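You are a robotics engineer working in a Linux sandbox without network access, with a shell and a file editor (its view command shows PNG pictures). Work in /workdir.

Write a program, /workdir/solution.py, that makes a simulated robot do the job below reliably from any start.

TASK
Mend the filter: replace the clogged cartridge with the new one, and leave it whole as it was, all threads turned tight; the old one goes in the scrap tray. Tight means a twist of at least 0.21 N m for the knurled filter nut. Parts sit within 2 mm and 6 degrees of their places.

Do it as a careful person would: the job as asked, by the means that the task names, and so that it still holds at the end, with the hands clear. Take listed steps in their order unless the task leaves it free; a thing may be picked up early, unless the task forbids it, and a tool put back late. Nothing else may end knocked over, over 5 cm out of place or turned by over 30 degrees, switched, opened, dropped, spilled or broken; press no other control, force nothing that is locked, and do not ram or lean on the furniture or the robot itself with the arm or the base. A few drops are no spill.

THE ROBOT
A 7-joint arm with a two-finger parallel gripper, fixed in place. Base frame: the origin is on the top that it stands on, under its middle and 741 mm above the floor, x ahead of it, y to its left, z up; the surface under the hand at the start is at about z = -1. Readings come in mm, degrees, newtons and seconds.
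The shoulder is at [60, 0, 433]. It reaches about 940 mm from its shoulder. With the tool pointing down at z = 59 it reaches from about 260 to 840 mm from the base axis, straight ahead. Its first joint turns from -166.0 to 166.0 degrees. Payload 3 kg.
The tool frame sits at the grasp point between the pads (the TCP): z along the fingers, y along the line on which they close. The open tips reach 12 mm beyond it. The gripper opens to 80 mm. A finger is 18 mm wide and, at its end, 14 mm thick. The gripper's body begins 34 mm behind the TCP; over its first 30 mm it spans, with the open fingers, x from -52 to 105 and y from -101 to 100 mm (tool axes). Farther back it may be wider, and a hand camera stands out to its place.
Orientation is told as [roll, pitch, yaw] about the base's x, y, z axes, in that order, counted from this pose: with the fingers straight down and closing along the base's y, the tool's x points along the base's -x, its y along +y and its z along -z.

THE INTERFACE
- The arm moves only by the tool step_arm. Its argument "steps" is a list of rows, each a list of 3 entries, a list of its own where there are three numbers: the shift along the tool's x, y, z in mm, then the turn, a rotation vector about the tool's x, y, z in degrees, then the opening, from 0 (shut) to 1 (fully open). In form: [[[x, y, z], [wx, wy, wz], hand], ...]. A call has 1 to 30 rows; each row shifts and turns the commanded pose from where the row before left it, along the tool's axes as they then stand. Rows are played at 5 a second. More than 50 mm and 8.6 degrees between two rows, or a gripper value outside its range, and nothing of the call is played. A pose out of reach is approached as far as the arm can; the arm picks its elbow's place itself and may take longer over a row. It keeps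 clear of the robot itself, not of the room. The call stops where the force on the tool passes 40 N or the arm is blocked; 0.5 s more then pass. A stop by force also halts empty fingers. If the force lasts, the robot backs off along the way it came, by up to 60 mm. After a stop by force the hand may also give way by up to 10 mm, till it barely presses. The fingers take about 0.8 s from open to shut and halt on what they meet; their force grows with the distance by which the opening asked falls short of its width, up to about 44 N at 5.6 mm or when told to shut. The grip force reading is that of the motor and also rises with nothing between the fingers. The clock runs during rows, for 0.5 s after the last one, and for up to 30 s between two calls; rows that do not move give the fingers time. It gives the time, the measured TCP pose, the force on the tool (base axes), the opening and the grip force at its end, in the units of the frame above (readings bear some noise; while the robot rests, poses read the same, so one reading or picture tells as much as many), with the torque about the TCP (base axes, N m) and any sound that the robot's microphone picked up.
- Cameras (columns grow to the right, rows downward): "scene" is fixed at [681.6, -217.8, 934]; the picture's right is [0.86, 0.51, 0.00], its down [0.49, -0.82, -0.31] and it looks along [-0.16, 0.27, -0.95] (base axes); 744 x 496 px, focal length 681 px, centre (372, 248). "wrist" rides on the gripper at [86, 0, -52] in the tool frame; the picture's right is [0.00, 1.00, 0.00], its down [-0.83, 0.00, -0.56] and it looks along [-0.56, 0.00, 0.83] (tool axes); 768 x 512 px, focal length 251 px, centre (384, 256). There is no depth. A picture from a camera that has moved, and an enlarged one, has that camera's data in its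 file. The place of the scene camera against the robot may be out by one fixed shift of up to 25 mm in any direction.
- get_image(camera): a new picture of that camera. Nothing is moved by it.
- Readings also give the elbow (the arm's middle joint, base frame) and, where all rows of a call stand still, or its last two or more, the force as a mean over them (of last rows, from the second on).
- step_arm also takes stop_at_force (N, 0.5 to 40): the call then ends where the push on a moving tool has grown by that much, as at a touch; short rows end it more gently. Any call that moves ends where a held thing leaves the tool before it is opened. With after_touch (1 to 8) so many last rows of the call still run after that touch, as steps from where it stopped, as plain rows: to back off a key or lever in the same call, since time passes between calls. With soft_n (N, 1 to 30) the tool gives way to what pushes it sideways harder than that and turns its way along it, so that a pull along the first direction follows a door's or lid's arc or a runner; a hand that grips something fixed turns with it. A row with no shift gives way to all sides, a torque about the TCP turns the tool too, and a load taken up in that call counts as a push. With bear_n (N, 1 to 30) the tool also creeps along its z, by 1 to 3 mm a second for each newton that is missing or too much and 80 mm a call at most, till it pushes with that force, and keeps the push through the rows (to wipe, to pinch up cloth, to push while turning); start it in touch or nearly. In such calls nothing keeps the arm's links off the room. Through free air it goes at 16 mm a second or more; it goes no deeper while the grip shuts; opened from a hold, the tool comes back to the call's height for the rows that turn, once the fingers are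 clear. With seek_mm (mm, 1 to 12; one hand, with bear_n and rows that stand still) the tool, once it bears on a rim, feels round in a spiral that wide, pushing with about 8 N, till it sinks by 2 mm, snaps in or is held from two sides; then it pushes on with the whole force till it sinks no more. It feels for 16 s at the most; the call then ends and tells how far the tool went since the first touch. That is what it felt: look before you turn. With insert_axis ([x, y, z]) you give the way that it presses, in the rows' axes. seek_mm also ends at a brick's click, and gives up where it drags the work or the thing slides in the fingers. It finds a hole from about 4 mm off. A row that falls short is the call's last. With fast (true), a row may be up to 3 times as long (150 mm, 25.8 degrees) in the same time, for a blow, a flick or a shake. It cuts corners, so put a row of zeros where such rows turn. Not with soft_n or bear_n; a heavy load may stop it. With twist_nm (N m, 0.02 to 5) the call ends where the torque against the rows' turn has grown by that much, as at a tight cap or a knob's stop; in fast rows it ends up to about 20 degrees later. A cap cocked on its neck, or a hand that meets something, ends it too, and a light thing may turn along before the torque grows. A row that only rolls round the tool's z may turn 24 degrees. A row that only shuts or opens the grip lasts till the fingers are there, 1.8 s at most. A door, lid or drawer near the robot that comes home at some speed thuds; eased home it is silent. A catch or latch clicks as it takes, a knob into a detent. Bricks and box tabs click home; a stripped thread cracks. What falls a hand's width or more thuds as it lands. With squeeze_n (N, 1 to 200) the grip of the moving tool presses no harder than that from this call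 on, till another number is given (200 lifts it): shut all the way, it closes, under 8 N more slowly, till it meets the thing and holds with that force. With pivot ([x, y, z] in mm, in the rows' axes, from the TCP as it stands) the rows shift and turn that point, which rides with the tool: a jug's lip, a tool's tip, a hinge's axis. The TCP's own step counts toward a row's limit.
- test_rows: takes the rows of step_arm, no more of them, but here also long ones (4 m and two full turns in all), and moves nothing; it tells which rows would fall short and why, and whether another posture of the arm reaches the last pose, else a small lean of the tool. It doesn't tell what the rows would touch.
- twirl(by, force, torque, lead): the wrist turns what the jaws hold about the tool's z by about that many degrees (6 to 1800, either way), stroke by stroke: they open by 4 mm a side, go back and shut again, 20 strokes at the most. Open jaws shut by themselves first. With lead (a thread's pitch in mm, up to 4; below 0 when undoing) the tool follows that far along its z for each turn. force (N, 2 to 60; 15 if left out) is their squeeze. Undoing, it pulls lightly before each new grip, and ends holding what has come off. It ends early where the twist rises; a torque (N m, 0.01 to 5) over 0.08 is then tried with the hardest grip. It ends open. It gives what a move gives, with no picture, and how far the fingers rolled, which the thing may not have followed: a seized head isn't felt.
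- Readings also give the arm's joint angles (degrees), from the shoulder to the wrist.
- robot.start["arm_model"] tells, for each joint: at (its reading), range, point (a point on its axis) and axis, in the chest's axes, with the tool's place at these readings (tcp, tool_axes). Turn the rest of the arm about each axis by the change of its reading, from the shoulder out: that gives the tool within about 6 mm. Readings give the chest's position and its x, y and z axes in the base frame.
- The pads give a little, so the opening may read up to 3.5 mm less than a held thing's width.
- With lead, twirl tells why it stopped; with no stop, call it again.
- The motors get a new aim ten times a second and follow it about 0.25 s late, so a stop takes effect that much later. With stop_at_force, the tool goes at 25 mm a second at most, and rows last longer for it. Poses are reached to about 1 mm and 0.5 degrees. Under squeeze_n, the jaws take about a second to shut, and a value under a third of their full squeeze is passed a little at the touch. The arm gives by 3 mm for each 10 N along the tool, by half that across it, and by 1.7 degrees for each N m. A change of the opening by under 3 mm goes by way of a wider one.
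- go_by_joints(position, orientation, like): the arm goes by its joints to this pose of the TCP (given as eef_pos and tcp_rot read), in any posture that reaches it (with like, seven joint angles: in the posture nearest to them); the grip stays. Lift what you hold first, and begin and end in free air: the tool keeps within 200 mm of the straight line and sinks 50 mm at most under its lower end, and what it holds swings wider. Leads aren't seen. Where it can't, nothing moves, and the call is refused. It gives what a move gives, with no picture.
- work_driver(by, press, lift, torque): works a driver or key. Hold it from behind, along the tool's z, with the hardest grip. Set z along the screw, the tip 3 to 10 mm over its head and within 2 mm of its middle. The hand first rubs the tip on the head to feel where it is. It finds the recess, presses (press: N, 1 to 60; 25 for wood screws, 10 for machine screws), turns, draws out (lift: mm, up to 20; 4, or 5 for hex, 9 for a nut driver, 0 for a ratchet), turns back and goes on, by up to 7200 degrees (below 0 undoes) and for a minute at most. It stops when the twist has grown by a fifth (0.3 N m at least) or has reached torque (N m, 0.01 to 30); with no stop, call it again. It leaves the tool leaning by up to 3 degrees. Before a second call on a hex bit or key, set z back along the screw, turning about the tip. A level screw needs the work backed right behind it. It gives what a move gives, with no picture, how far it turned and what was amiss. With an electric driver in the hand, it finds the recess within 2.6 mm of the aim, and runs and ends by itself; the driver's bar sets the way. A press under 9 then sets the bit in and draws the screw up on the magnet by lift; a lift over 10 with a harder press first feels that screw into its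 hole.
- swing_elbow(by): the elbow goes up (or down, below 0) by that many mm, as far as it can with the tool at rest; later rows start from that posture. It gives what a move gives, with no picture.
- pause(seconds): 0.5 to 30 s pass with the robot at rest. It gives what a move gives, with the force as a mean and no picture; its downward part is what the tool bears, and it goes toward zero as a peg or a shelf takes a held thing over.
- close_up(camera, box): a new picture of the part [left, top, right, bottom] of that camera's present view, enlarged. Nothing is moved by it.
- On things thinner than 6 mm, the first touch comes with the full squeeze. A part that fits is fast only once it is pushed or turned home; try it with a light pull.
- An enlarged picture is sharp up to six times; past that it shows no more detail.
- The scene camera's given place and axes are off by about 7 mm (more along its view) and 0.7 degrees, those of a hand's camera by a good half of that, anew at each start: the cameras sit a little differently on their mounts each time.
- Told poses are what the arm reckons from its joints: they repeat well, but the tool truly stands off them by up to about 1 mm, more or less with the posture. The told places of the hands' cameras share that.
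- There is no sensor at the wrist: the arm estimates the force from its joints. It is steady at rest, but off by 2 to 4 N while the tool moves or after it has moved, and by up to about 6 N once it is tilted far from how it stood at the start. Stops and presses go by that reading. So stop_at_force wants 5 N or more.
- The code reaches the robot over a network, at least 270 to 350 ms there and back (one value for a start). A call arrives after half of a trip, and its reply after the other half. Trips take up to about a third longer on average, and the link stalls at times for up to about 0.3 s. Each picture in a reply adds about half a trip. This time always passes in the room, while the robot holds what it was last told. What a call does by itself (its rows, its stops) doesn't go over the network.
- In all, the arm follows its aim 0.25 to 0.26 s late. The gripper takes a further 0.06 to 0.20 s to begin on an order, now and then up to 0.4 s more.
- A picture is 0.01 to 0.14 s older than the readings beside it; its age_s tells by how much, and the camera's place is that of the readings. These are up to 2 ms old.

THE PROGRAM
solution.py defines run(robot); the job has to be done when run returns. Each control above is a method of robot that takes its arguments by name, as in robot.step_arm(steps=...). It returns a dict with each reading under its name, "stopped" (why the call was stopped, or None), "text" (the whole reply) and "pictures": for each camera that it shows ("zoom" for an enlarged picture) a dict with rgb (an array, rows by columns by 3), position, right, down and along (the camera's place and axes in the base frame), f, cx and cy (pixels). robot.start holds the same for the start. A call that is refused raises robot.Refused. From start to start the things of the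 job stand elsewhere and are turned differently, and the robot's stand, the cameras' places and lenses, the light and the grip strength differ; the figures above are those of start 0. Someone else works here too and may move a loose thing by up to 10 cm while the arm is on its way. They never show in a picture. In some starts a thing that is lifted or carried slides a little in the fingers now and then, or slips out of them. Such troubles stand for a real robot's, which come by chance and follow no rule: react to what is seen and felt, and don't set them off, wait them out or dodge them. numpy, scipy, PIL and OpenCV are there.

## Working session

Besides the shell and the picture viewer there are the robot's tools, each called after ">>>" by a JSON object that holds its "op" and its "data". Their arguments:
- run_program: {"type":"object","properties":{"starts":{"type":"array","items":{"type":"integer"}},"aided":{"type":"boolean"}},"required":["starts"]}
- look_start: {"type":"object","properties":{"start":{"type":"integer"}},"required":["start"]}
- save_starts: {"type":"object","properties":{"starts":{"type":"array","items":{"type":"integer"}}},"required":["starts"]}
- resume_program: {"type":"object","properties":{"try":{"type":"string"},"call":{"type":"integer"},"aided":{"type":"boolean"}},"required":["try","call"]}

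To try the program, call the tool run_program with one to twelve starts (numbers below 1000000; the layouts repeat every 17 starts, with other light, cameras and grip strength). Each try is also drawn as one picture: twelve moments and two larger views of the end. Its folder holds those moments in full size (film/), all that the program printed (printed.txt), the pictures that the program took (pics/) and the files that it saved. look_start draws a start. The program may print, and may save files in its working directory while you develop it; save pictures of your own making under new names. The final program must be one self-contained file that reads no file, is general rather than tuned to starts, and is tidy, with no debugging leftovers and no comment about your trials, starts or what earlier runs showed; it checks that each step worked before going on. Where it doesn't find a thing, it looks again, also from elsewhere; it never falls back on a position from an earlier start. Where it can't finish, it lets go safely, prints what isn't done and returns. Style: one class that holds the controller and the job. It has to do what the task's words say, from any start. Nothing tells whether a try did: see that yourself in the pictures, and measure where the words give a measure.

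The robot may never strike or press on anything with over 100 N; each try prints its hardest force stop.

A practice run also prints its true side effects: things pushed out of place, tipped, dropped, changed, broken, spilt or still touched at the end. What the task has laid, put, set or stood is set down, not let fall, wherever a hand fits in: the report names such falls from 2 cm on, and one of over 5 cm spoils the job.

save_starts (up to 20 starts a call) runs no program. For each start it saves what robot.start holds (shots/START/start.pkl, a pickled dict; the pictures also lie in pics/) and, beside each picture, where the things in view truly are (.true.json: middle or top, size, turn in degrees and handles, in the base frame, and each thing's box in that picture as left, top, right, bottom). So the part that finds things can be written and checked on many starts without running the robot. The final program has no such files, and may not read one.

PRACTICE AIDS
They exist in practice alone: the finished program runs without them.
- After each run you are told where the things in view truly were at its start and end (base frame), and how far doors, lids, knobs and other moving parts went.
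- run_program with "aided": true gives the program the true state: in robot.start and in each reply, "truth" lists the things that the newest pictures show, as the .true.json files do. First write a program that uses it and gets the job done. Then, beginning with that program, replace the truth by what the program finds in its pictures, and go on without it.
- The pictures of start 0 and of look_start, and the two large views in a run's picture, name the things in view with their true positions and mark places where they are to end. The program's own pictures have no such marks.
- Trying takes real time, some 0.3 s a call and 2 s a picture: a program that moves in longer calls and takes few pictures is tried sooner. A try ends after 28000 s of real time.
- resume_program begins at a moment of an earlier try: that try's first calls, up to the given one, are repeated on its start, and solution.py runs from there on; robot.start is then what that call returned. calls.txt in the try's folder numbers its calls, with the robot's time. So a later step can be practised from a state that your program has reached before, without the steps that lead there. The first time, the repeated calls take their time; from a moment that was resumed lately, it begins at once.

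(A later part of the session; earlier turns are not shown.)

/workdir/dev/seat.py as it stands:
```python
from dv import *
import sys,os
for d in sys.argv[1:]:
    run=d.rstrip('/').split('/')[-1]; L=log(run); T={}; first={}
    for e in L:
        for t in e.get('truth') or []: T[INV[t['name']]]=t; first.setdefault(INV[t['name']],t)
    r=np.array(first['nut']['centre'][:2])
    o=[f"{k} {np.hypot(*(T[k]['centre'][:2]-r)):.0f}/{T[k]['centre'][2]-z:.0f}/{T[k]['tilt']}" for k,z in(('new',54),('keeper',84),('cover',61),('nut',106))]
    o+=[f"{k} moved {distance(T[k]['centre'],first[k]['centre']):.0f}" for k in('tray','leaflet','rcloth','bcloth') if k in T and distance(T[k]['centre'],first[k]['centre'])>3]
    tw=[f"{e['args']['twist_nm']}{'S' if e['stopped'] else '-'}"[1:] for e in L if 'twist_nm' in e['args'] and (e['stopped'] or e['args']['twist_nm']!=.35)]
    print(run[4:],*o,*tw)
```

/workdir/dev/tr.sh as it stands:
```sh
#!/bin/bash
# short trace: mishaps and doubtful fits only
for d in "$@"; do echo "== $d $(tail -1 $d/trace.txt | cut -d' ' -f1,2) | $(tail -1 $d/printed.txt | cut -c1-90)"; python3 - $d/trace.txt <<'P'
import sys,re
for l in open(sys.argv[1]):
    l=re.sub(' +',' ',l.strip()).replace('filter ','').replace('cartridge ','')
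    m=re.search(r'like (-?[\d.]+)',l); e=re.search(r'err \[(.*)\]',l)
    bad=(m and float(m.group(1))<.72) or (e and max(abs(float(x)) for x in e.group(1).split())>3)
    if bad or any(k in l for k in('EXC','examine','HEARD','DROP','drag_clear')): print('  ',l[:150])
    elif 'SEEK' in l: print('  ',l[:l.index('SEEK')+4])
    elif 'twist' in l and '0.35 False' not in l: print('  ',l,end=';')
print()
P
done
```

>>> {"op": "run_program", "data": {"starts": [17,18,19,20,21,22,23,24], "aided": true}}

```text
start 17: the program ran to its end; ended at 599 s after 372 calls; force stops 0; side effects: none; picture: runs/019_start17/film.png
truly, at the start (base frame, mm): new cartridge middle [553.0, -78.0, 22.0], turned 94.0 degrees; filter cover middle [610.0, 39.0, 61.0], turned 0.0 degrees; knurled filter nut middle [610.0, 39.0, 106.0], turned 0.0 degrees; scrap tray top [460.0, 49.0, 3.0], turned 180.0 degrees; scrap tray middle [460.0, 49.0, 10.0], turned 0.0 degrees; blue cloth middle [241.0, 128.0, 15.0], its own corners [[238.0, 183.0, -1.0], [208.0, 139.0, -1.0], [244.0, 48.0, 1.0], [312.0, 134.0, 0.0]], 24% lying open; filter leaflet middle [648.0, 293.0, 131.0], turned -16.0 degrees; red cloth middle [241.0, -47.0, 16.0], its own corners [[302.0, -57.0, -1.0], [230.0, -118.0, 1.0], [193.0, -23.0, -1.0], [191.0, -45.0, 59.0]], 20% lying open
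truly, at the end (base frame, mm): filter cover middle [610.0, 39.0, 61.0], turned 0.0 degrees; knurled filter nut middle [610.0, 39.0, 106.0], turned 101.0 degrees; clogged cartridge middle [460.0, 50.0, 26.0], turned -1.0 degrees; scrap tray top [460.0, 49.0, 3.0], turned 180.0 degrees; scrap tray middle [460.0, 49.0, 10.0], turned 0.0 degrees; filter leaflet middle [648.0, 293.0, 131.0], turned -16.0 degrees; blue cloth middle [241.0, 128.0, 15.0], its own corners [[238.0, 183.0, -1.0], [208.0, 139.0, -1.0], [244.0, 48.0, 1.0], [312.0, 134.0, 0.0]], 24% lying open
Trying again: the filter nut slipped out of the fingers.
The filter is mended.

start 18: the program ran to its end; ended at 561 s after 343 calls; force stops 0; side effects: none; picture: runs/019_start18/film.png
truly, at the start (base frame, mm): new cartridge middle [721.0, -91.0, 22.0], turned 3.0 degrees; filter cover middle [660.0, 39.0, 61.0], turned 0.0 degrees; knurled filter nut middle [660.0, 39.0, 106.0], turned 0.0 degrees; scrap tray top [510.0, 49.0, 3.0], turned 180.0 degrees; filter leaflet middle [610.0, 283.0, 131.0], turned -5.0 degrees; scrap tray middle [510.0, 49.0, 10.0], turned 0.0 degrees; blue cloth middle [291.0, 128.0, 15.0], its own corners [[288.0, 183.0, -1.0], [258.0, 139.0, -1.0], [294.0, 48.0, 1.0], [362.0, 134.0, 0.0]], 24% lying open; red cloth middle [291.0, -48.0, 16.0], its own corners [[352.0, -57.0, -1.0], [280.0, -119.0, 1.0], [243.0, -23.0, -1.0], [241.0, -45.0, 59.0]], 20% lying open
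truly, at the end (base frame, mm): filter cover middle [660.0, 38.0, 61.0], turned 0.0 degrees; knurled filter nut middle [660.0, 39.0, 106.0], turned -36.0 degrees; clogged cartridge middle [510.0, 49.0, 26.0], turned -11.0 degrees; scrap tray top [510.0, 49.0, 3.0], turned 180.0 degrees; scrap tray middle [510.0, 49.0, 10.0], turned 0.0 degrees; filter leaflet middle [610.0, 283.0, 131.0], turned -5.0 degrees; blue cloth middle [291.0, 128.0, 15.0], its own corners [[288.0, 183.0, -1.0], [258.0, 139.0, -1.0], [294.0, 48.0, 1.0], [362.0, 134.0, 0.0]], 24% lying open; red cloth middle [291.0, -48.0, 16.0], its own corners [[352.0, -57.0, -1.0], [280.0, -119.0, 1.0], [243.0, -23.0, -1.0], [241.0, -45.0, 59.0]], 20% lying open
The filter is mended.

start 19: the program ran to its end; ended at 597 s after 368 calls; force stops 0; side effects: none; picture: runs/019_start19/film.png
truly, at the start (base frame, mm): new cartridge middle [490.0, -44.0, 22.0], turned 171.0 degrees; filter cover middle [610.0, -61.0, 61.0], turned 0.0 degrees; knurled filter nut middle [610.0, -61.0, 106.0], turned 0.0 degrees; scrap tray top [565.0, -165.0, 3.0], turned 130.0 degrees; red cloth middle [241.0, -147.0, 16.0], its own corners [[302.0, -157.0, -1.0], [230.0, -218.0, 1.0], [193.0, -123.0, -1.0], [191.0, -145.0, 59.0]], 20% lying open; scrap tray middle [565.0, -165.0, 10.0], turned -50.0 degrees
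truly, at the end (base frame, mm): filter cover middle [611.0, -61.0, 61.0], turned -1.0 degrees; knurled filter nut middle [610.0, -61.0, 106.0], turned -60.0 degrees; clogged cartridge middle [565.0, -165.0, 26.0], turned 30.0 degrees; scrap tray top [565.0, -165.0, 3.0], turned 130.0 degrees; scrap tray middle [565.0, -165.0, 10.0], turned -50.0 degrees; filter leaflet middle [686.0, 170.0, 131.0], turned -18.0 degrees
The filter is mended.

start 20: the program ran to its end; ended at 548 s after 344 calls; force stops 0; side effects: none; picture: runs/019_start20/film.png
truly, at the start (base frame, mm): new cartridge middle [682.0, -107.0, 22.0], turned 48.0 degrees; filter cover middle [660.0, -11.0, 61.0], turned 0.0 degrees; knurled filter nut middle [660.0, -11.0, 106.0], turned 0.0 degrees; scrap tray top [526.0, -175.0, 3.0], turned 1.0 degrees; blue cloth middle [291.0, 78.0, 15.0], its own corners [[288.0, 133.0, -1.0], [258.0, 89.0, -1.0], [294.0, -2.0, 1.0], [362.0, 84.0, 0.0]], 24% lying open; filter leaflet middle [747.0, 204.0, 131.0], turned -17.0 degrees
truly, at the end (base frame, mm): filter cover middle [660.0, -12.0, 61.0], turned 0.0 degrees; knurled filter nut middle [660.0, -11.0, 106.0], turned -60.0 degrees; clogged cartridge middle [527.0, -175.0, 26.0], turned 0.0 degrees; scrap tray top [527.0, -175.0, 3.0], turned 1.0 degrees; scrap tray middle [527.0, -175.0, 10.0], turned -179.0 degrees; red cloth middle [291.0, -98.0, 16.0], its own corners [[352.0, -107.0, -1.0], [280.0, -169.0, 1.0], [243.0, -73.0, -1.0], [241.0, -95.0, 59.0]], 20% lying open
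The filter is mended.

start 21: the program ran to its end; ended at 622 s after 382 calls; force stops 0; side effects: none; picture: runs/019_start21/film.png
truly, at the start (base frame, mm): new cartridge middle [563.0, -100.0, 22.0], turned -125.0 degrees; filter cover middle [610.0, 39.0, 61.0], turned 0.0 degrees; knurled filter nut middle [610.0, 39.0, 106.0], turned 0.0 degrees; scrap tray top [436.0, -68.0, 3.0], turned -49.0 degrees; filter leaflet middle [649.0, 218.0, 131.0], turned 12.0 degrees; blue cloth middle [241.0, 128.0, 15.0], its own corners [[238.0, 183.0, -1.0], [208.0, 139.0, -1.0], [244.0, 48.0, 1.0], [312.0, 134.0, 0.0]], 24% lying open; scrap tray middle [436.0, -68.0, 10.0], turned 131.0 degrees
truly, at the end (base frame, mm): filter cover middle [610.0, 38.0, 61.0], turned -15.0 degrees; knurled filter nut middle [610.0, 39.0, 106.0], turned -47.0 degrees; clogged cartridge middle [435.0, -68.0, 26.0], turned 2.0 degrees; scrap tray top [436.0, -68.0, 3.0], turned -49.0 degrees; scrap tray middle [436.0, -68.0, 10.0], turned 131.0 degrees; red cloth middle [241.0, -47.0, 16.0], its own corners [[302.0, -57.0, -1.0], [230.0, -118.0, 1.0], [193.0, -23.0, -1.0], [191.0, -45.0, 59.0]], 20% lying open; filter leaflet middle [649.0, 218.0, 131.0], turned 12.0 degrees; blue cloth middle [241.0, 128.0, 15.0], its own corners [[238.0, 183.0, -1.0], [208.0, 139.0, -1.0], [244.0, 48.0, 1.0], [312.0, 134.0, 0.0]], 24% lying open
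Trying again: the clogged cartridge slipped out of the fingers.
The filter is mended.

start 22: the program ran to its end; ended at 531 s after 340 calls; force stops 0; side effects: none; picture: runs/019_start22/film.png
truly, at the start (base frame, mm): new cartridge middle [668.0, -38.0, 22.0], turned 154.0 degrees; filter cover middle [760.0, 89.0, 61.0], turned 0.0 degrees; knurled filter nut middle [760.0, 89.0, 106.0], turned 0.0 degrees; scrap tray top [610.0, 99.0, 3.0], turned 180.0 degrees; red cloth middle [391.0, 2.0, 16.0], its own corners [[452.0, -7.0, -1.0], [380.0, -69.0, 1.0], [343.0, 27.0, -1.0], [342.0, 5.0, 59.0]], 20% lying open; scrap tray middle [610.0, 99.0, 10.0], turned 0.0 degrees
truly, at the end (base frame, mm): filter cover middle [761.0, 89.0, 61.0], turned 15.0 degrees; knurled filter nut middle [760.0, 89.0, 106.0], turned -78.0 degrees; clogged cartridge middle [610.0, 98.0, 26.0], turned -30.0 degrees; scrap tray top [610.0, 99.0, 3.0], turned 180.0 degrees; scrap tray middle [610.0, 99.0, 10.0], turned 0.0 degrees; filter leaflet middle [817.0, 323.0, 131.0], turned 13.0 degrees; blue cloth middle [391.0, 178.0, 15.0], its own corners [[388.0, 233.0, -1.0], [358.0, 189.0, -1.0], [394.0, 98.0, 1.0], [462.0, 184.0, 0.0]], 24% lying open; red cloth middle [391.0, 2.0, 16.0], its own corners [[452.0, -7.0, -1.0], [380.0, -69.0, 1.0], [343.0, 27.0, -1.0], [342.0, 5.0, 59.0]], 20% lying open
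The filter is mended.

start 23: the program ran to its end; ended at 570 s after 347 calls; force stops 0; side effects: none; picture: runs/019_start23/film.png
truly, at the start (base frame, mm): new cartridge middle [475.0, -56.0, 22.0], turned -112.0 degrees; filter cover middle [660.0, 89.0, 61.0], turned 0.0 degrees; knurled filter nut middle [660.0, 89.0, 106.0], turned 0.0 degrees; scrap tray top [519.0, 74.0, 3.0], turned -20.0 degrees; red cloth middle [291.0, 2.0, 16.0], its own corners [[352.0, -7.0, -1.0], [280.0, -69.0, 1.0], [243.0, 27.0, -1.0], [242.0, 5.0, 59.0]], 20% lying open
truly, at the end (base frame, mm): filter cover middle [660.0, 89.0, 61.0], turned 0.0 degrees; knurled filter nut middle [660.0, 89.0, 106.0], turned -59.0 degrees; clogged cartridge middle [519.0, 74.0, 26.0], turned 0.0 degrees; scrap tray top [519.0, 74.0, 3.0], turned -20.0 degrees; scrap tray middle [519.0, 74.0, 10.0], turned 160.0 degrees; blue cloth middle [291.0, 178.0, 15.0], its own corners [[288.0, 233.0, -1.0], [258.0, 189.0, -1.0], [294.0, 98.0, 1.0], [362.0, 184.0, 0.0]], 24% lying open; filter leaflet middle [773.0, 375.0, 131.0], turned 0.0 degrees
The filter is mended.

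start 24: the program ran to its end; ended at 560 s after 340 calls; force stops 0; side effects: none; picture: runs/019_start24/film.png
truly, at the start (base frame, mm): new cartridge middle [650.0, -128.0, 22.0], turned -166.0 degrees; filter cover middle [660.0, -11.0, 61.0], turned 0.0 degrees; knurled filter nut middle [660.0, -11.0, 106.0], turned 0.0 degrees; scrap tray top [510.0, -1.0, 3.0], turned 180.0 degrees; filter leaflet middle [630.0, 222.0, 131.0], turned 14.0 degrees; blue cloth middle [291.0, 78.0, 15.0], its own corners [[288.0, 133.0, -1.0], [258.0, 89.0, -1.0], [294.0, -2.0, 1.0], [362.0, 84.0, 0.0]], 24% lying open
truly, at the end (base frame, mm): filter cover middle [660.0, -11.0, 61.0], turned 0.0 degrees; knurled filter nut middle [660.0, -11.0, 106.0], turned -63.0 degrees; clogged cartridge middle [510.0, -1.0, 26.0], turned 0.0 degrees; scrap tray top [510.0, -1.0, 3.0], turned 180.0 degrees; scrap tray middle [510.0, -1.0, 10.0], turned 0.0 degrees; filter leaflet middle [630.0, 222.0, 131.0], turned 14.0 degrees; blue cloth middle [291.0, 78.0, 15.0], its own corners [[288.0, 133.0, -1.0], [258.0, 89.0, -1.0], [294.0, -2.0, 1.0], [362.0, 84.0, 0.0]], 24% lying open; red cloth middle [291.0, -98.0, 16.0], its own corners [[352.0, -107.0, -1.0], [280.0, -169.0, 1.0], [243.0, -73.0, -1.0], [241.0, -95.0, 59.0]], 20% lying open
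The filter is mended.
```

```bash
cd /workdir && cp dev/main.py solution.py && python3 -c "import ast;ast.parse(open('solution.py').read())" && wc -l solution.py && cd dev && python3 seat.py ../runs/019_* ; ./tr.sh ../runs/019_* | head -80
```

```text
1331 solution.py
start17 new 0/0/0 keeper 1/0/0 cover 0/0/0 nut 0/0/0 .35S .42S .58-
start18 new 1/0/0 keeper 1/0/0 cover 1/0/0 nut 0/0/0 .35S .42S .58-
start19 new 1/0/0 keeper 1/0/0 cover 1/0/0 nut 0/0/0 .35S .42S .58S
start20 new 1/0/0 keeper 0/0/0 cover 1/0/0 nut 0/0/0 .35S .42S .58S
start21 new 0/0/0 keeper 0/0/0 cover 1/0/0 nut 0/0/0 .35S .42S .58S
start22 new 1/0/0 keeper 1/0/0 cover 1/0/0 nut 0/0/0 .35S .42S .58-
start23 new 0/0/0 keeper 1/0/0 cover 0/0/0 nut 0/0/0 .35S .42S .58S
start24 new 1/0/0 keeper 0/0/0 cover 0/0/0 nut 0/0/0 .35S .42S .58-
== ../runs/019_start17 370 t595 | The filter is mended.
   32 t54 examine new like 0.84 mid [553.3 -78.7 21.7] tilt 0.1 | err [ 0.3 -0.7 -0.3] 0
   185 t300 SEEK
   245 t382 EXC the nut slipped out of the fingers at [572.6 88.8 112.6 -0.4 24.3]
   259 t405 examine nut like 0.87 mid [528.6 159.3 6.7] tilt 0.4 | err [ 0.6 -0.7 -0.3] 0
   351 t567 twist 0.35 True yaw 59.4 tq -0.16 grip 43.1;   357 t576 twist 0.42 True yaw 26.4 tq -0.03 grip 42.9;   363 t587 twist 0.58 False yaw 0.4 tq 0.07 grip 43.3;
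== ../runs/019_start18 341 t557 | The filter is mended.
   32 t54 examine new like 0.87 mid [721.2 -91.7 21.4] tilt 0.1 | err [ 0.2 -0.7 -0.6] 0
   322 t530 twist 0.35 True yaw 36.8 tq 0.06 grip 36.0;   328 t538 twist 0.42 True yaw 39.6 tq -0.01 grip 35.7;   334 t549 twist 0.58 False yaw 0.9 tq 0.32 grip 36.3;
== ../runs/019_start19 366 t593 | The filter is mended.
   34 t59 examine new like 0.03 NONE | true [535.0, 7.0, 22.0] 0
   46 t86 examine new like 0.03 NONE | true [535.0, 7.0, 22.0] 0
   57 t107 examine new like 0.85 mid [535. 6.9 21.6] tilt 0.1 | err [-0. -0.1 -0.4] 0
   229 t376 SEEK
   347 t572 twist 0.35 True yaw 45.9 tq -0.14 grip 40.0;   353 t578 twist 0.42 True yaw 45.3 tq -0.17 grip 40.4;   359 t585 twist 0.58 True yaw 43.6 tq -0.04 grip 39.9;
== ../runs/019_start20 342 t544 | The filter is mended.
   32 t53 examine new like 0.85 mid [ 682. -106.7 21.4] tilt 0.3 | err [-0. 0.3 -0.6] 0
   206 t329 SEEK
   323 t522 twist 0.35 True yaw 48.1 tq -0.17 grip 42.0;   329 t529 twist 0.42 True yaw 47.7 tq -0.19 grip 42.3;   335 t536 twist 0.58 True yaw 41.7 tq 0.1 grip 42.1;
== ../runs/019_start21 380 t618 | The filter is mended.
   32 t55 examine new like 0.85 mid [564.5 -99.5 21.4] tilt 0.2 | err [ 1.5 0.5 -0.6] 0
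   160 t267 EXC the clogged slipped out of the fingers at [610.6 40.7 170.9 -0.1 0. ]
   171 t285 examine clogged like 0.79 mid [611. 39.6 53.3] tilt 0.1 | err [ 1. 0.6 -0.7] 0
   208 t345 SEEK
   230 t374 SEEK
   258 t412 confirm nut like 0.02 NONE | true [675.0, -78.0, 7.0] 0
   271 t433 examine nut like 0.86 mid [676. -77. 6.5] tilt 0.1 | err [ 1. 1. -0.5] 0
   361 t592 twist 0.35 True yaw 58.4 tq -0.1 grip 44.4;   367 t600 twist 0.42 True yaw 26.8 tq -0.09 grip 43.9;   373 t610 twist 0.58 True yaw 22.7 tq -0.01 grip 43.9;
== ../runs/019_start22 338 t527 | The filter is mended.
   32 t52 examine new like 0.87 mid [667.4 -38.4 21.5] tilt 0.1 | err [-0.6 -0.4 -0.5] 0
   319 t500 twist 0.35 True yaw 52.8 tq -0.11 grip 33.9;   325 t509 twist 0.42 True yaw 26.3 tq 0.02 grip 34.0;   331 t519 twist 0.58 False yaw 0.1 tq -0.12 grip 34.0;
== ../runs/019_start23 345 t566 | The filter is mended.
   34 t60 examine new like 0.84 mid [475.1 -55.1 21.4] tilt 0.1 | err [ 0.1 0.9 -0.6] 0
   188 t314 SEEK
   326 t543 twist 0.35 True yaw 48.6 tq -0.09 grip 40.7;   332 t550 twist 0.42 True yaw 48.2 tq -0.09 grip 40.7;   338 t557 twist 0.58 True yaw 44.1 tq 0.04 grip 40.5;
== ../runs/019_start24 338 t555 | The filter is mended.
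   32 t57 examine new like 0.87 mid [ 649. -129.2 21.4] tilt 0.0 | err [-1. -1.2 -0.6] 0
   319 t529 twist 0.35 True yaw 43.8 tq -0.2 grip 34.9;   325 t536 twist 0.42 True yaw 43.0 tq -0.1 grip 35.2;   331 t547 twist 0.58 False yaw 0.8 tq 0.26 grip 34.8;
```

```bash
cd /workdir && sed -n 1,480p solution.py
```

```text
"""Replaces the clogged cartridge of the filter, guided by the wrist camera and by touch.

The nut is unscrewed; nut, cover and keeper are set aside; the old cartridge is put in the scrap tray; then the new
cartridge, keeper, cover and nut go on the rod, and the nut is turned tight. Each step begins by looking at its part
and is repeated until the part is seen where it belongs.

Lengths are in mm and angles in degrees, in the base frame unless said otherwise. A stance is a pose of the tool whose
fingers close level: [x, y, z, pitch, yaw], with the yaw counted on past 180 as the wrist winds.
"""
from collections import namedtuple
from contextlib import suppress
from itertools import product

import cv2
import numpy as np
from scipy import ndimage
from scipy.optimize import least_squares
from scipy.spatial import cKDTree
from scipy.spatial.transform import Rotation

Pose = namedtuple("Pose", "foot axis")
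View = namedtuple("View", "rgb colours hidden eye axes f centre")
Tray = namedtuple("Tray", "middle axes")
Hold = namedtuple("Hold", "part pose width opening")  # the pose in the tool's frame; the opening that frees the part

# A part is round about its axis.
#   bands: its outline from the foot up, as (height, radius, height, radius, colour)
#   rims:  the circles that show as edges, as (height, radius)
#   seat:  the z of its foot in the whole filter
#   grip:  the height of the TCP over its foot when it is taken from above
#   waist: the height at which the pads take it otherwise
#   lying: its tilt when it rests on its side
Part = namedtuple("Part", "name colour bands rims seat grip waist lying")

PLAIN, RED, ORANGE, BRASS, OLIVE, BLUE = range(6)
GLARE = 205  # the brightness from which colours are no longer true

NUT = Part("filter nut", BRASS, seat=98, grip=15, waist=10.5, lying=90,
           bands=((0, 8.5, 5, 8.5, BRASS), (5, 14.7, 15.2, 14.7, BRASS), (15.2, 14.7, 16, 14, BRASS)),
           rims=((0, 4.3), (0, 8.5), (5, 8.5), (5.6, 14.7), (15.2, 14.7), (16, 5.3)))
COVER = Part("filter cover", BLUE, seat=24, grip=62, waist=50, lying=90,
             bands=((0, 25, 70, 25, BLUE), (70, 25, 73, 23.8, BLUE), (73, 23.8, 74, 4.6, BLUE)),
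             rims=((0, 21), (0, 25), (73, 23.8), (74, 4.6)))
KEEPER = Part("cartridge keeper", ORANGE, seat=77, grip=17, waist=4, lying=116,
              bands=((0, 16.5, 4, 16.5, ORANGE), (4, 11, 15, 11, ORANGE)),
              rims=((0, 4.6), (0, 16.5), (4, 16.5), (4, 11), (15, 11), (15, 4.6)))
NEW = Part("new cartridge", BRASS, seat=31, grip=47.5, waist=30, lying=90,
           bands=((0, 16, 4, 16, PLAIN), (4, 15.3, 42, 15.3, BRASS), (42, 16, 46, 16, PLAIN)),
           rims=((0, 4.6), (0, 16), (4, 16), (42, 16), (46, 16), (46, 4.6)))
OLD = NEW._replace(name="clogged cartridge", colour=OLIVE, bands=tuple((*band[:4], OLIVE) for band in NEW.bands))
SHUT_FILTER = COVER._replace(
    bands=COVER.bands + tuple((74 + h0, r0, 74 + h1, r1, colour) for h0, r0, h1, r1, colour in NUT.bands),
    rims=COVER.rims + tuple((74 + h, r) for h, r in NUT.rims))

UP = np.array([0.0, 0.0, 1.0])
RISE = np.array([0.0, 0.0, 1.0, 0.0, 0.0])
FINGERS_DOWN = np.diag([-1.0, 1.0, -1.0])

TABLE_Z = -1.0
TRAY_SIZE = np.array([110.0, 90.0])
TRAY_FLOOR_Z, TRAY_RIM_Z = 3.0, 21.0
LEAFLET_WIDTH, LEAFLET_TOP_Z = 420.0, 270.0
ROD_TOP_Z = 111.0
THREAD_START_Z = 106.0  # the foot of a nut that only rests on the rod
FILTER_BASE = (((-40, -32, 0), (40, 32, 23)), ((-61, -11, 0), (61, 11, 5)),  # boxes about the rod
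               ((-27, 32, 4), (-13, 52, 19)), ((13, 32, 4), (27, 52, 19)))
RED_PLUGS = ((-20, 46, 14), (20, 46, 14))

SHOULDER = np.array([60.0, 0.0, 433.0])
WRIST_TO_TCP = 207.0
FULL_OPENING, NARROW_OPENING = 80.0, 2.0
FINGER_TIP = 12.0
YAW_RANGE = (-100, 190)
STROKE = (-100, 125)  # the yaws between which the nut is turned
DRIFT_GAIN = 0.3  # how far each move draws the reckoned commanded pose toward the measured one
ROOM_TO_THE_LEFT = 310.0  # from the filter; a wall may stand behind the leaflet
TRAVEL_MARGIN = 13.0
TRAVEL_Z = 110.0  # the empty hand passes over any loose part at this height
SURVEY_Z = 325.0
LOOKOUTS = ((-130, -70, 280, 0, 0), (-130, 60, 280, 0, 0), (-20, -130, 250, 0, 90), (70, -20, 250, 0, 180),
            (-330, -40, 280, 0, 0), (0, 70, 280, 0, -90), (-150, -100, 280, 0, 180), (130, -60, 250, 0, 0),
            (-260, 120, 320, 0, 45))  # stances about a place from which to look for a thing
TOUCH_N = 6
LEAST_NM, SEATED_NM, TIGHT_NM, FINAL_NM = 0.28, 0.35, 0.42, 0.58  # all over 0.21 N m, as the twist is only estimated
ATTEMPTS = 14


# Geometry

def unit(vectors):
    return vectors / np.maximum(np.linalg.norm(vectors, axis=-1, keepdims=True), 1e-9)


def distance(first, second):
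    return np.linalg.norm(np.subtract(first, second), axis=-1)


def tilt_of(axis):
    return np.degrees(np.arccos(np.clip(axis[..., 2], -1, 1)))


def heading_of(axis):
    return np.degrees(np.arctan2(axis[1], axis[0]))


def turned_axes(yaw):
    return Rotation.from_rotvec(yaw * UP, degrees=True).as_matrix()


def tool_axes(pitch, yaw):
    return turned_axes(yaw) @ Rotation.from_rotvec([0, pitch, 0], degrees=True).as_matrix() @ FINGERS_DOWN


def frame_about(axis):
    """Right-handed axes (as columns) whose third is the given one."""
    first = unit(np.cross([0.0, 1.0, 0.0] if abs(axis[1]) < 0.9 else [1.0, 0.0, 0.0], axis))
    return np.column_stack([first, np.cross(axis, first), axis])


def seen_from(pose, origin, axes):
    return Pose((pose.foot - origin) @ axes, pose.axis @ axes)


def circle(height, radius, count):
    angles = np.linspace(0, 2 * np.pi, count, endpoint=False)
    return np.column_stack([radius * np.cos(angles), radius * np.sin(angles), np.full(count, height)])


def lattice(low, high, spacing):
    """Points that fill a box."""
    ticks = [np.linspace(a, b, 1 + int(np.ceil((b - a) / spacing))) for a, b in zip(low, high)]
    return np.stack(np.meshgrid(*ticks, indexing="ij"), axis=-1).reshape(-1, len(low))


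def corners_of(boxes):
    boxes = np.reshape(boxes, (-1, 2, 3))
    return boxes[:, list(product((0, 1), repeat=3)), (0, 1, 2)].reshape(-1, 3)


def length_of(part):
    return part.bands[-1][2]


def radius_of(part):
    return max(band[1] for band in part.bands)


def middle_of(part, pose):
    return pose.foot + pose.axis * length_of(part) / 2


def flipped(part, pose):
    return Pose(pose.foot + pose.axis * length_of(part), -pose.axis)


def surface_of(part, pose):
    rings = [circle(h, r, 20) for h0, r0, h1, r1, _ in part.bands
             for h, r in np.linspace((h0, r0), (h1, r1), 2 + int((h1 - h0) / 12))]
    return pose.foot + np.vstack(rings) @ frame_about(pose.axis).T


def walls_of(tray):
    points = lattice([*-TRAY_SIZE / 2, 9], [*TRAY_SIZE / 2, TRAY_RIM_Z], 6)
    return tray.middle + points[(np.abs(points[:, :2]) > TRAY_SIZE / 2 - 1).any(axis=1)] * [0.98, 0.98, 1] @ tray.axes.T


def within_tray(tray, point):
    return tray is not None and (np.abs((point - tray.middle) @ tray.axes)[:2] < TRAY_SIZE / 2).all()


def finger_boxes(opening):
    """The fingers as boxes in the tool's frame."""
    inner = opening / 2
    finger = np.array([((-9.5, inner, -10), (9.5, inner + 14.5, FINGER_TIP)),
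                       ((-11, inner + 2, -24), (11, inner + 21, -10)),
                       ((-11, inner + 2, -40), (11, inner + 28, -24))])
    return np.vstack([finger, np.sort(finger * [1, -1, 1], axis=1)])


def clearance(boxes, stance, points):
    """The least distance between boxes that ride with the tool and the points."""
    local = ((points - stance[:3]) @ tool_axes(*stance[3:])).T
    outside = np.maximum(0, np.maximum(boxes[:, 0, :, None] - local, local - boxes[:, 1, :, None]))
    return np.sqrt((outside ** 2).sum(axis=1).min(initial=1e6))


def clear_height(boxes, stance, points):
    """The lowest z at which a stance keeps the travel margin to the points and the table."""
    lowest = TABLE_Z + TRAVEL_MARGIN - (corners_of(boxes) @ tool_axes(*stance[3:])[2]).min()
    z = SURVEY_Z
    while z > lowest:
        spare = clearance(boxes, np.r_[stance[:2], z, stance[3:]], points) - TRAVEL_MARGIN
        if spare < 1.5:
            return z
        z -= spare
    return lowest


def wrist_of(stance):
    return stance[:3] - WRIST_TO_TCP * tool_axes(*stance[3:])[:, 2]


def strain_of(stance):
    """How awkward a lean is: it bends the wrist backward if it points outward, and swings the elbow near the base."""
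    wrist = wrist_of(stance)[:2]
    away, lean = np.hypot(*wrist), abs(stance[3])
    outward = np.degrees(np.arcsin((stance[:2] - wrist) @ unit(wrist) / WRIST_TO_TCP))
    return max(0, outward + 0.3 * lean - max(0, away - 460) / 9) + lean * max(0, 520 - away) / 250


def subdivide(stances, step, turn):
    """The stances, no farther apart than `step` and `turn`, that lead from the first through the others."""
    legs = np.diff(stances, axis=0)
    rows = np.maximum(np.linalg.norm(legs[:, :3], axis=1) / step, np.linalg.norm(legs[:, 3:], axis=1) / turn)
    marks = np.r_[0, np.cumsum(rows + 1e-9)]
    ticks = np.linspace(0, marks[-1], 1 + int(np.ceil(marks[-1])))[1:]
    return np.column_stack([np.interp(ticks, marks, column) for column in np.transpose(stances)])


def best_release(part, held, boxes):
    """The pitch at which a part, posed so in the tool's frame, is best set down, and the cost of that.

    The cost is 0 for standing it upright; it grows for lying or upside down, and with what is left to tip or sink.
    The clogged cartridge may rest any way round.
    """
    pitches = np.arange(-50, 58.1, 0.5)
    ups = np.column_stack([np.sin(np.radians(pitches)), 0 * pitches, -np.cos(np.radians(pitches))])
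    tilts = np.degrees(np.arccos(np.clip(ups @ held.axis, -1, 1)))
    sink = np.maximum(0, (surface_of(part, held) @ ups.T).min(axis=0) - (corners_of(boxes) @ ups.T).min(axis=0))
    settles_from = 0 if part is OLD else 0.6 * np.degrees(np.arctan2(part.bands[0][1], length_of(part) / 2))
    costs = np.min([np.abs(tilts - rest) + rank * settles_from for rank, rest in enumerate((0, part.lying, 180))], 0)
    costs += 0.04 * sink ** 2 + 0.02 * np.abs(pitches)
    return pitches[costs.argmin()], costs.min()


# Pictures

def colour_cast(rgb):
    """The tint of the bright, nearly grey surfaces of a picture."""
    pixels = rgb[::4, ::4].reshape(-1, 3).astype(np.float32) + 1
    pixels = pixels[(pixels.min(1) > 0.62 * pixels.max(1)) & (pixels.max(1) < 245)]
    pixels = pixels[pixels.sum(1) >= np.median(pixels.sum(1))]
    return np.median(pixels / pixels.mean(1, keepdims=True), axis=0)


def classify(rgb):
    """The colour class of each pixel of a white-balanced picture."""
    hue, saturation, value = cv2.split(cv2.cvtColor(cv2.GaussianBlur(rgb, (0, 0), 0.8), cv2.COLOR_RGB2HSV))
    chroma = saturation * value
    vivid = (saturation > 0.36) & (chroma > 7)
    colours = np.zeros(hue.shape, np.uint8)
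    colours[(hue > 44) & (hue < 85) & (saturation > 0.17) & (chroma > 3) & (value < 150)] = OLIVE
    colours[vivid & ((hue > 340) | (hue <= 10.5))] = RED
    colours[vivid & (hue > 10.5) & (hue <= 25)] = ORANGE
    colours[vivid & (hue > 25) & (hue <= np.where(value > GLARE, 62, 44))] = BRASS
    colours[(hue > 195) & (hue < 235) & (saturation > 0.27) & (chroma > 6)] = BLUE
    return colours


def remounted(view, mount):
    """The view with its camera shifted along and turned about its own axes by the six numbers of `mount`."""
    turn = Rotation.from_rotvec(mount[3:], degrees=True).as_matrix()
    return view._replace(eye=view.eye + view.axes @ mount[:3], axes=view.axes @ turn)


def project(view, points):
    local = (np.asarray(points) - view.eye) @ view.axes
    return view.centre + view.f * local[..., :2] / np.maximum(local[..., 2:], 5.0)


def rays(view, pixels):
    flat = (np.asarray(pixels) - view.centre) / view.f
    return unit(np.concatenate([flat, np.ones_like(flat[..., :1])], axis=-1) @ view.axes.T)


def at_height(view, pixels, z):
    """Where the lines of sight through these pixels come down to height z."""
    sight = rays(view, pixels)
    return view.eye + sight * (z - view.eye[2]) / np.minimum(sight[..., 2:], -0.01)


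def triangulate(first, first_pixels, second, second_pixels):
    """The points where pairs of lines of sight pass each other, and by how much they miss."""
    a, b = rays(first, first_pixels), rays(second, second_pixels)
    base, normal = second.eye - first.eye, np.cross(a, b)
    depth = (np.cross(base, b) * normal).sum(axis=-1) / np.maximum((normal ** 2).sum(axis=-1), 1e-9)
    miss = unit(normal) @ base
    return first.eye + a * depth[..., None] + unit(normal) * miss[..., None] / 2, np.abs(miss)


def sample(image, pixels, interpolation=cv2.INTER_NEAREST, outside=0):
    return cv2.remap(image, pixels.astype(np.float32), None, interpolation, borderValue=outside)


def fill_hull(image, pixels, value):
    corners = np.round(np.clip(pixels, -4000, 4000) * 16).astype(np.int32)
    cv2.fillConvexPoly(image, cv2.convexHull(corners), int(value), shift=4)


# Fitting a part to pictures

def paint(view, part, pose):
    """The colour classes that the part would give the picture."""
    image = np.zeros_like(view.colours)
    frame = frame_about(pose.axis)
    eye_height = (view.eye - pose.foot) @ pose.axis
    for h0, r0, h1, r1, colour in sorted(part.bands, key=lambda b: min(eye_height - b[0], b[2] - eye_height)):
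        ends = np.vstack([circle(h0, r0, 40), circle(h1, r1, 40)])
        fill_hull(image, project(view, pose.foot + ends @ frame.T), colour)
    return image


def visible_edges(part, pose, eye):
    """Points on the rims and flanks of the part that the eye can see, and the edges' directions there."""
    frame = frame_about(pose.axis)
    eye = (eye - pose.foot) @ frame
    points = [circle(h, r, int(24 + 3 * r)) for h, r in part.rims]
    tangents = [np.cross(UP, rim) for rim in points]
    bearing, away = np.arctan2(eye[1], eye[0]), np.hypot(eye[0], eye[1])
    for h0, r0, h1, r1, _ in part.bands:
        if r0 == r1 and away > r0 + 1:
            heights = np.arange(h0 + 0.6, h1, 1.2)
            for angle in bearing + np.array([-1, 1]) * np.arccos(r0 / away):
                points.append(np.outer(heights, UP) + [r0 * np.cos(angle), r0 * np.sin(angle), 0])
                tangents.append(np.tile(UP, (len(heights), 1)))
    points, tangents = np.vstack(points), unit(np.vstack(tangents))
    way = points[:, None] + np.geomspace(0.7, 110, 26)[:, None] * unit(eye - points)[:, None]
    profile = np.array(part.bands)[:, :4].reshape(-1, 2)
    solid = np.interp(way[..., 2], profile[:, 0], profile[:, 1], left=0, right=0)
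    seen = (np.hypot(way[..., 0], way[..., 1]) > solid - 0.15).all(axis=1)
    return pose.foot + points[seen] @ frame.T, tangents[seen] @ frame.T


def match_edges(view, part, pose, reach, by_colour):
    """Looks up to `reach` mm across each edge of the part for its counterpart in the picture.

    Gives the edge points, the normals of the planes of sight in which they were found, how far they lie off
    these planes, and how clear each find is (0 to 1).
    """
    points, tangents = visible_edges(part, pose, view.eye)
    pixels = project(view, points)
    across = unit(project(view, points + 0.1 * tangents) - pixels)[:, ::-1] * [1, -1]
    scale = view.f / max((middle_of(part, pose) - view.eye) @ view.axes[:, 2], 30)
    span = max(reach * scale, 1.5)
    offsets = np.arange(-np.ceil(span) - 3, np.ceil(span) + 3.1, 1.0 if by_colour else 0.5)
    lines = pixels[:, None] + offsets[:, None] * across[:, None]
    usable = sample(view.hidden, pixels[:, None], outside=1)[:, 0] == 0
    if by_colour:
        sides = sample(paint(view, part, pose), pixels[:, None] + np.array([[-1.6], [1.6]]) * across[:, None])
        before, after = sides[:, :1], sides[:, 1:]
        usable &= sides[:, 0] != sides[:, 1]
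        found = sample(view.colours, lines)
        step = ((found == after) & (after != PLAIN)).astype(float) - ((found == before) & (before != PLAIN))
        width = max(1.0, 0.6 * scale)
        strength = 2.5 * width * ndimage.gaussian_filter1d(step, width, axis=1, order=1, mode="nearest") - 0.3
    else:
        slope = ndimage.gaussian_filter1d(sample(view.rgb, lines, cv2.INTER_LINEAR), 1.8, axis=1, order=1,
                                          mode="nearest")
        strength = np.linalg.norm(slope, axis=2) / 3 - 0.25
    best = 1 + np.argmax((strength * np.exp(-(offsets / span) ** 2))[:, 1:-1], axis=1)
    low, peak, high = (strength[np.arange(len(best)), best + k] for k in (-1, 0, 1))
    shift = np.clip((high - low) / np.maximum(2 * (2 * peak - low - high), 1e-6), -1, 1)
    pixels = pixels + (offsets[best] + shift * (offsets[1] - offsets[0]))[:, None] * across
    normals = unit(np.cross(rays(view, pixels), tangents))
    errors = ((points - view.eye) * normals).sum(axis=1)
    return points[usable], normals[usable], errors[usable], np.clip(peak, 0, 1)[usable]


ROUGH = ((8, True), (5, True), (3, True))
NEAR = ((4, False), (3, False), (2, False))
FINE = ((1.2, False), (0.8, False), (0.5, False), (0.5, False))


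def fit_pose(views, part, pose, shift, lean, stages=ROUGH + FINE):
    """Moves the part onto its edges in the views.

    `shift` (mm) and `lean` (degrees) tell how uncertain the given pose is, along and about the base's axes.
    """
    stiffness = 1 / np.concatenate([np.broadcast_to(shift, 3), np.radians(np.broadcast_to(lean, 3))]) ** 2
    total = np.zeros(6)
    for reach, by_colour in stages:
        middle = middle_of(part, pose)
        matches = [match_edges(view, part, pose, reach, by_colour) for view in views]
        points, normals, errors, clarity = map(np.concatenate, zip(*matches))
        jacobian = np.hstack([normals, np.cross(points - middle, normals)])
        step = np.zeros(6)
        for tolerance in reach * np.array([0.8, 0.5, 0.3, 0.25, 0.25]):
            weights = clarity / (1 + ((errors + jacobian @ step) / tolerance) ** 2) / reach
            step = np.linalg.solve(jacobian.T * weights @ jacobian + np.diag(stiffness),
                                   -jacobian.T @ (weights * errors) - stiffness * total)
        total += step
        axis = Rotation.from_rotvec(step[3:]).apply(pose.axis)
        pose = Pose(middle + step[:3] - axis * length_of(part) / 2, axis)
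    return pose


def colour_match(view, part, pose, doubt=0.0):
    """1 where the part's colours fill its outline and end there, 0 or less where they don't.

    What can't show a colour, being turned away, out of view or in glare, counts as `doubt`.
    """
    painted = paint(view, part, pose)
    clear = view.hidden == 0
    inside = (painted != PLAIN) & clear
    if inside.sum() < max(12, (10 * view.f / distance(pose.foot, view.eye)) ** 2):
        return doubt
    size = 2 * int(1.5 + 0.06 * np.sqrt(inside.sum())) + 1
    grown = cv2.dilate(painted, np.ones((size, size), np.uint8))
    border = (grown != painted) & clear
    spill = (view.colours == grown)[border].sum() / max(border.sum(), 1)
    return np.maximum((view.colours == painted)[inside], doubt * (view.rgb[inside, 1] > GLARE)).mean() - spill


def edge_match(view, part, pose):
    """The share of the part's edges that the picture shows where they should be."""
    _, _, errors, clarity = match_edges(view, part, pose, 1.0, False)
    tolerance = max(0.3, 0.6 * np.linalg.norm(pose.foot - view.eye) / view.f)
    return ((np.abs(errors) < tolerance) & (clarity > 0.15)).sum() / max(len(errors), 60)


def likeness(views, part, pose):
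    """How well the two best views show the part in this pose (at most 1); another may be blocked."""
    edges = [edge_match(view, part, pose) for view in views]
    scores = [(share + colour_match(view, part, pose, doubt=share)) / 2 for view, share in zip(views, edges)]
    return np.mean(sorted(scores)[-2:])


def refine_pose(view, part, pose, lean):
    """The best fit near the pose, from which the part may also have slid up or down."""
    fits = [fit_pose([view], part, pose, 5, lean, stages + FINE) for stages in (ROUGH, NEAR, ())]
    fits += [fit_pose([view], part, pose._replace(foot=pose.foot - slide * UP), 5, 1, NEAR[2:] + FINE)
             for slide in range(-6, int(length_of(part) / 4) + 3, 3)]
    return max(fits, key=lambda fit: edge_match(view, part, fit) + 0.4 * colour_match(view, part, fit))


def identify_pose(views, part, middle):
    """The pose that best explains the views, of a part that may lie any way round, and its likeness."""
    axes = [UP, -UP, *circle(0, 1, 8), *circle(0.77, 0.64, 4), *circle(-0.6, 0.8, 5)]
    poses = [fit_pose(views, part, Pose(middle - axis * length_of(part) / 2, axis), 20, 30, ((14, True),) + ROUGH)
             for axis in unit(np.array(axes))]
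    poses.sort(key=lambda pose: -sum(colour_match(view, part, pose) for view in views))
    starts = poses[:4] + [flipped(part, pose) for pose in poses[:2]]
    poses = [fit_pose(views, part, pose, 20, 30, stages + FINE[:1] + FINE)
             for pose in starts for stages in (ROUGH[1:], NEAR)]
    scores = [likeness(views, part, pose) - 0.05 * max(0, TABLE_Z - 2 - surface_of(part, pose)[:, 2].min())
              for pose in poses]
    return poses[np.argmax(scores)], max(scores)


def fit_mount(views, rod):
    """How the wrist camera sits on its mount, and where the rod stands, from views all round the shut filter."""
    def misfit(guess):
        errors = [guess[:3] / 10, guess[3:6] / 0.5]
        for view, seen in zip(views, sightings):
            view = remounted(view, guess[:6])
            point = view.eye + view.axes @ (seen.foot + 80 * seen.axis)
            errors += [(point - [*guess[6:], COVER.seat + 80]) / 0.3, np.degrees(view.axes @ seen.axis)[:2] / 0.3]
        return np.concatenate(errors)

    best = np.r_[np.zeros(6), rod]
    for _ in range(2):
        sightings = []
        for view in (remounted(view, best[:6]) for view in views):
            pose = Pose(np.r_[best[6:], COVER.seat], UP)
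            pose = fit_pose([view], SHUT_FILTER, pose, 30, 0.01, ((20, True), (14, True)) + ROUGH)
            sightings.append(seen_from(fit_pose([view], SHUT_FILTER, pose, 20, 1), view.eye, view.axes))
        best = least_squares(misfit, best, loss="soft_l1").x
    return best[:6], best[6:]


# Finding things in wide views

def patches(view, colour):
    """The outlines of the picture's patches of one colour."""
    mask = ((view.colours == colour) & (view.hidden == 0)).astype(np.uint8)
    for operation in (cv2.MORPH_CLOSE, cv2.MORPH_OPEN):
        mask = cv2.morphologyEx(mask, operation, np.ones((3, 3), np.uint8))
    outlines, _ = cv2.findContours(mask, cv2.RETR_EXTERNAL, cv2.CHAIN_APPROX_NONE)
    return [outline[:, 0].astype(np.float32) for outline in outlines if cv2.contourArea(outline) > 25]
```

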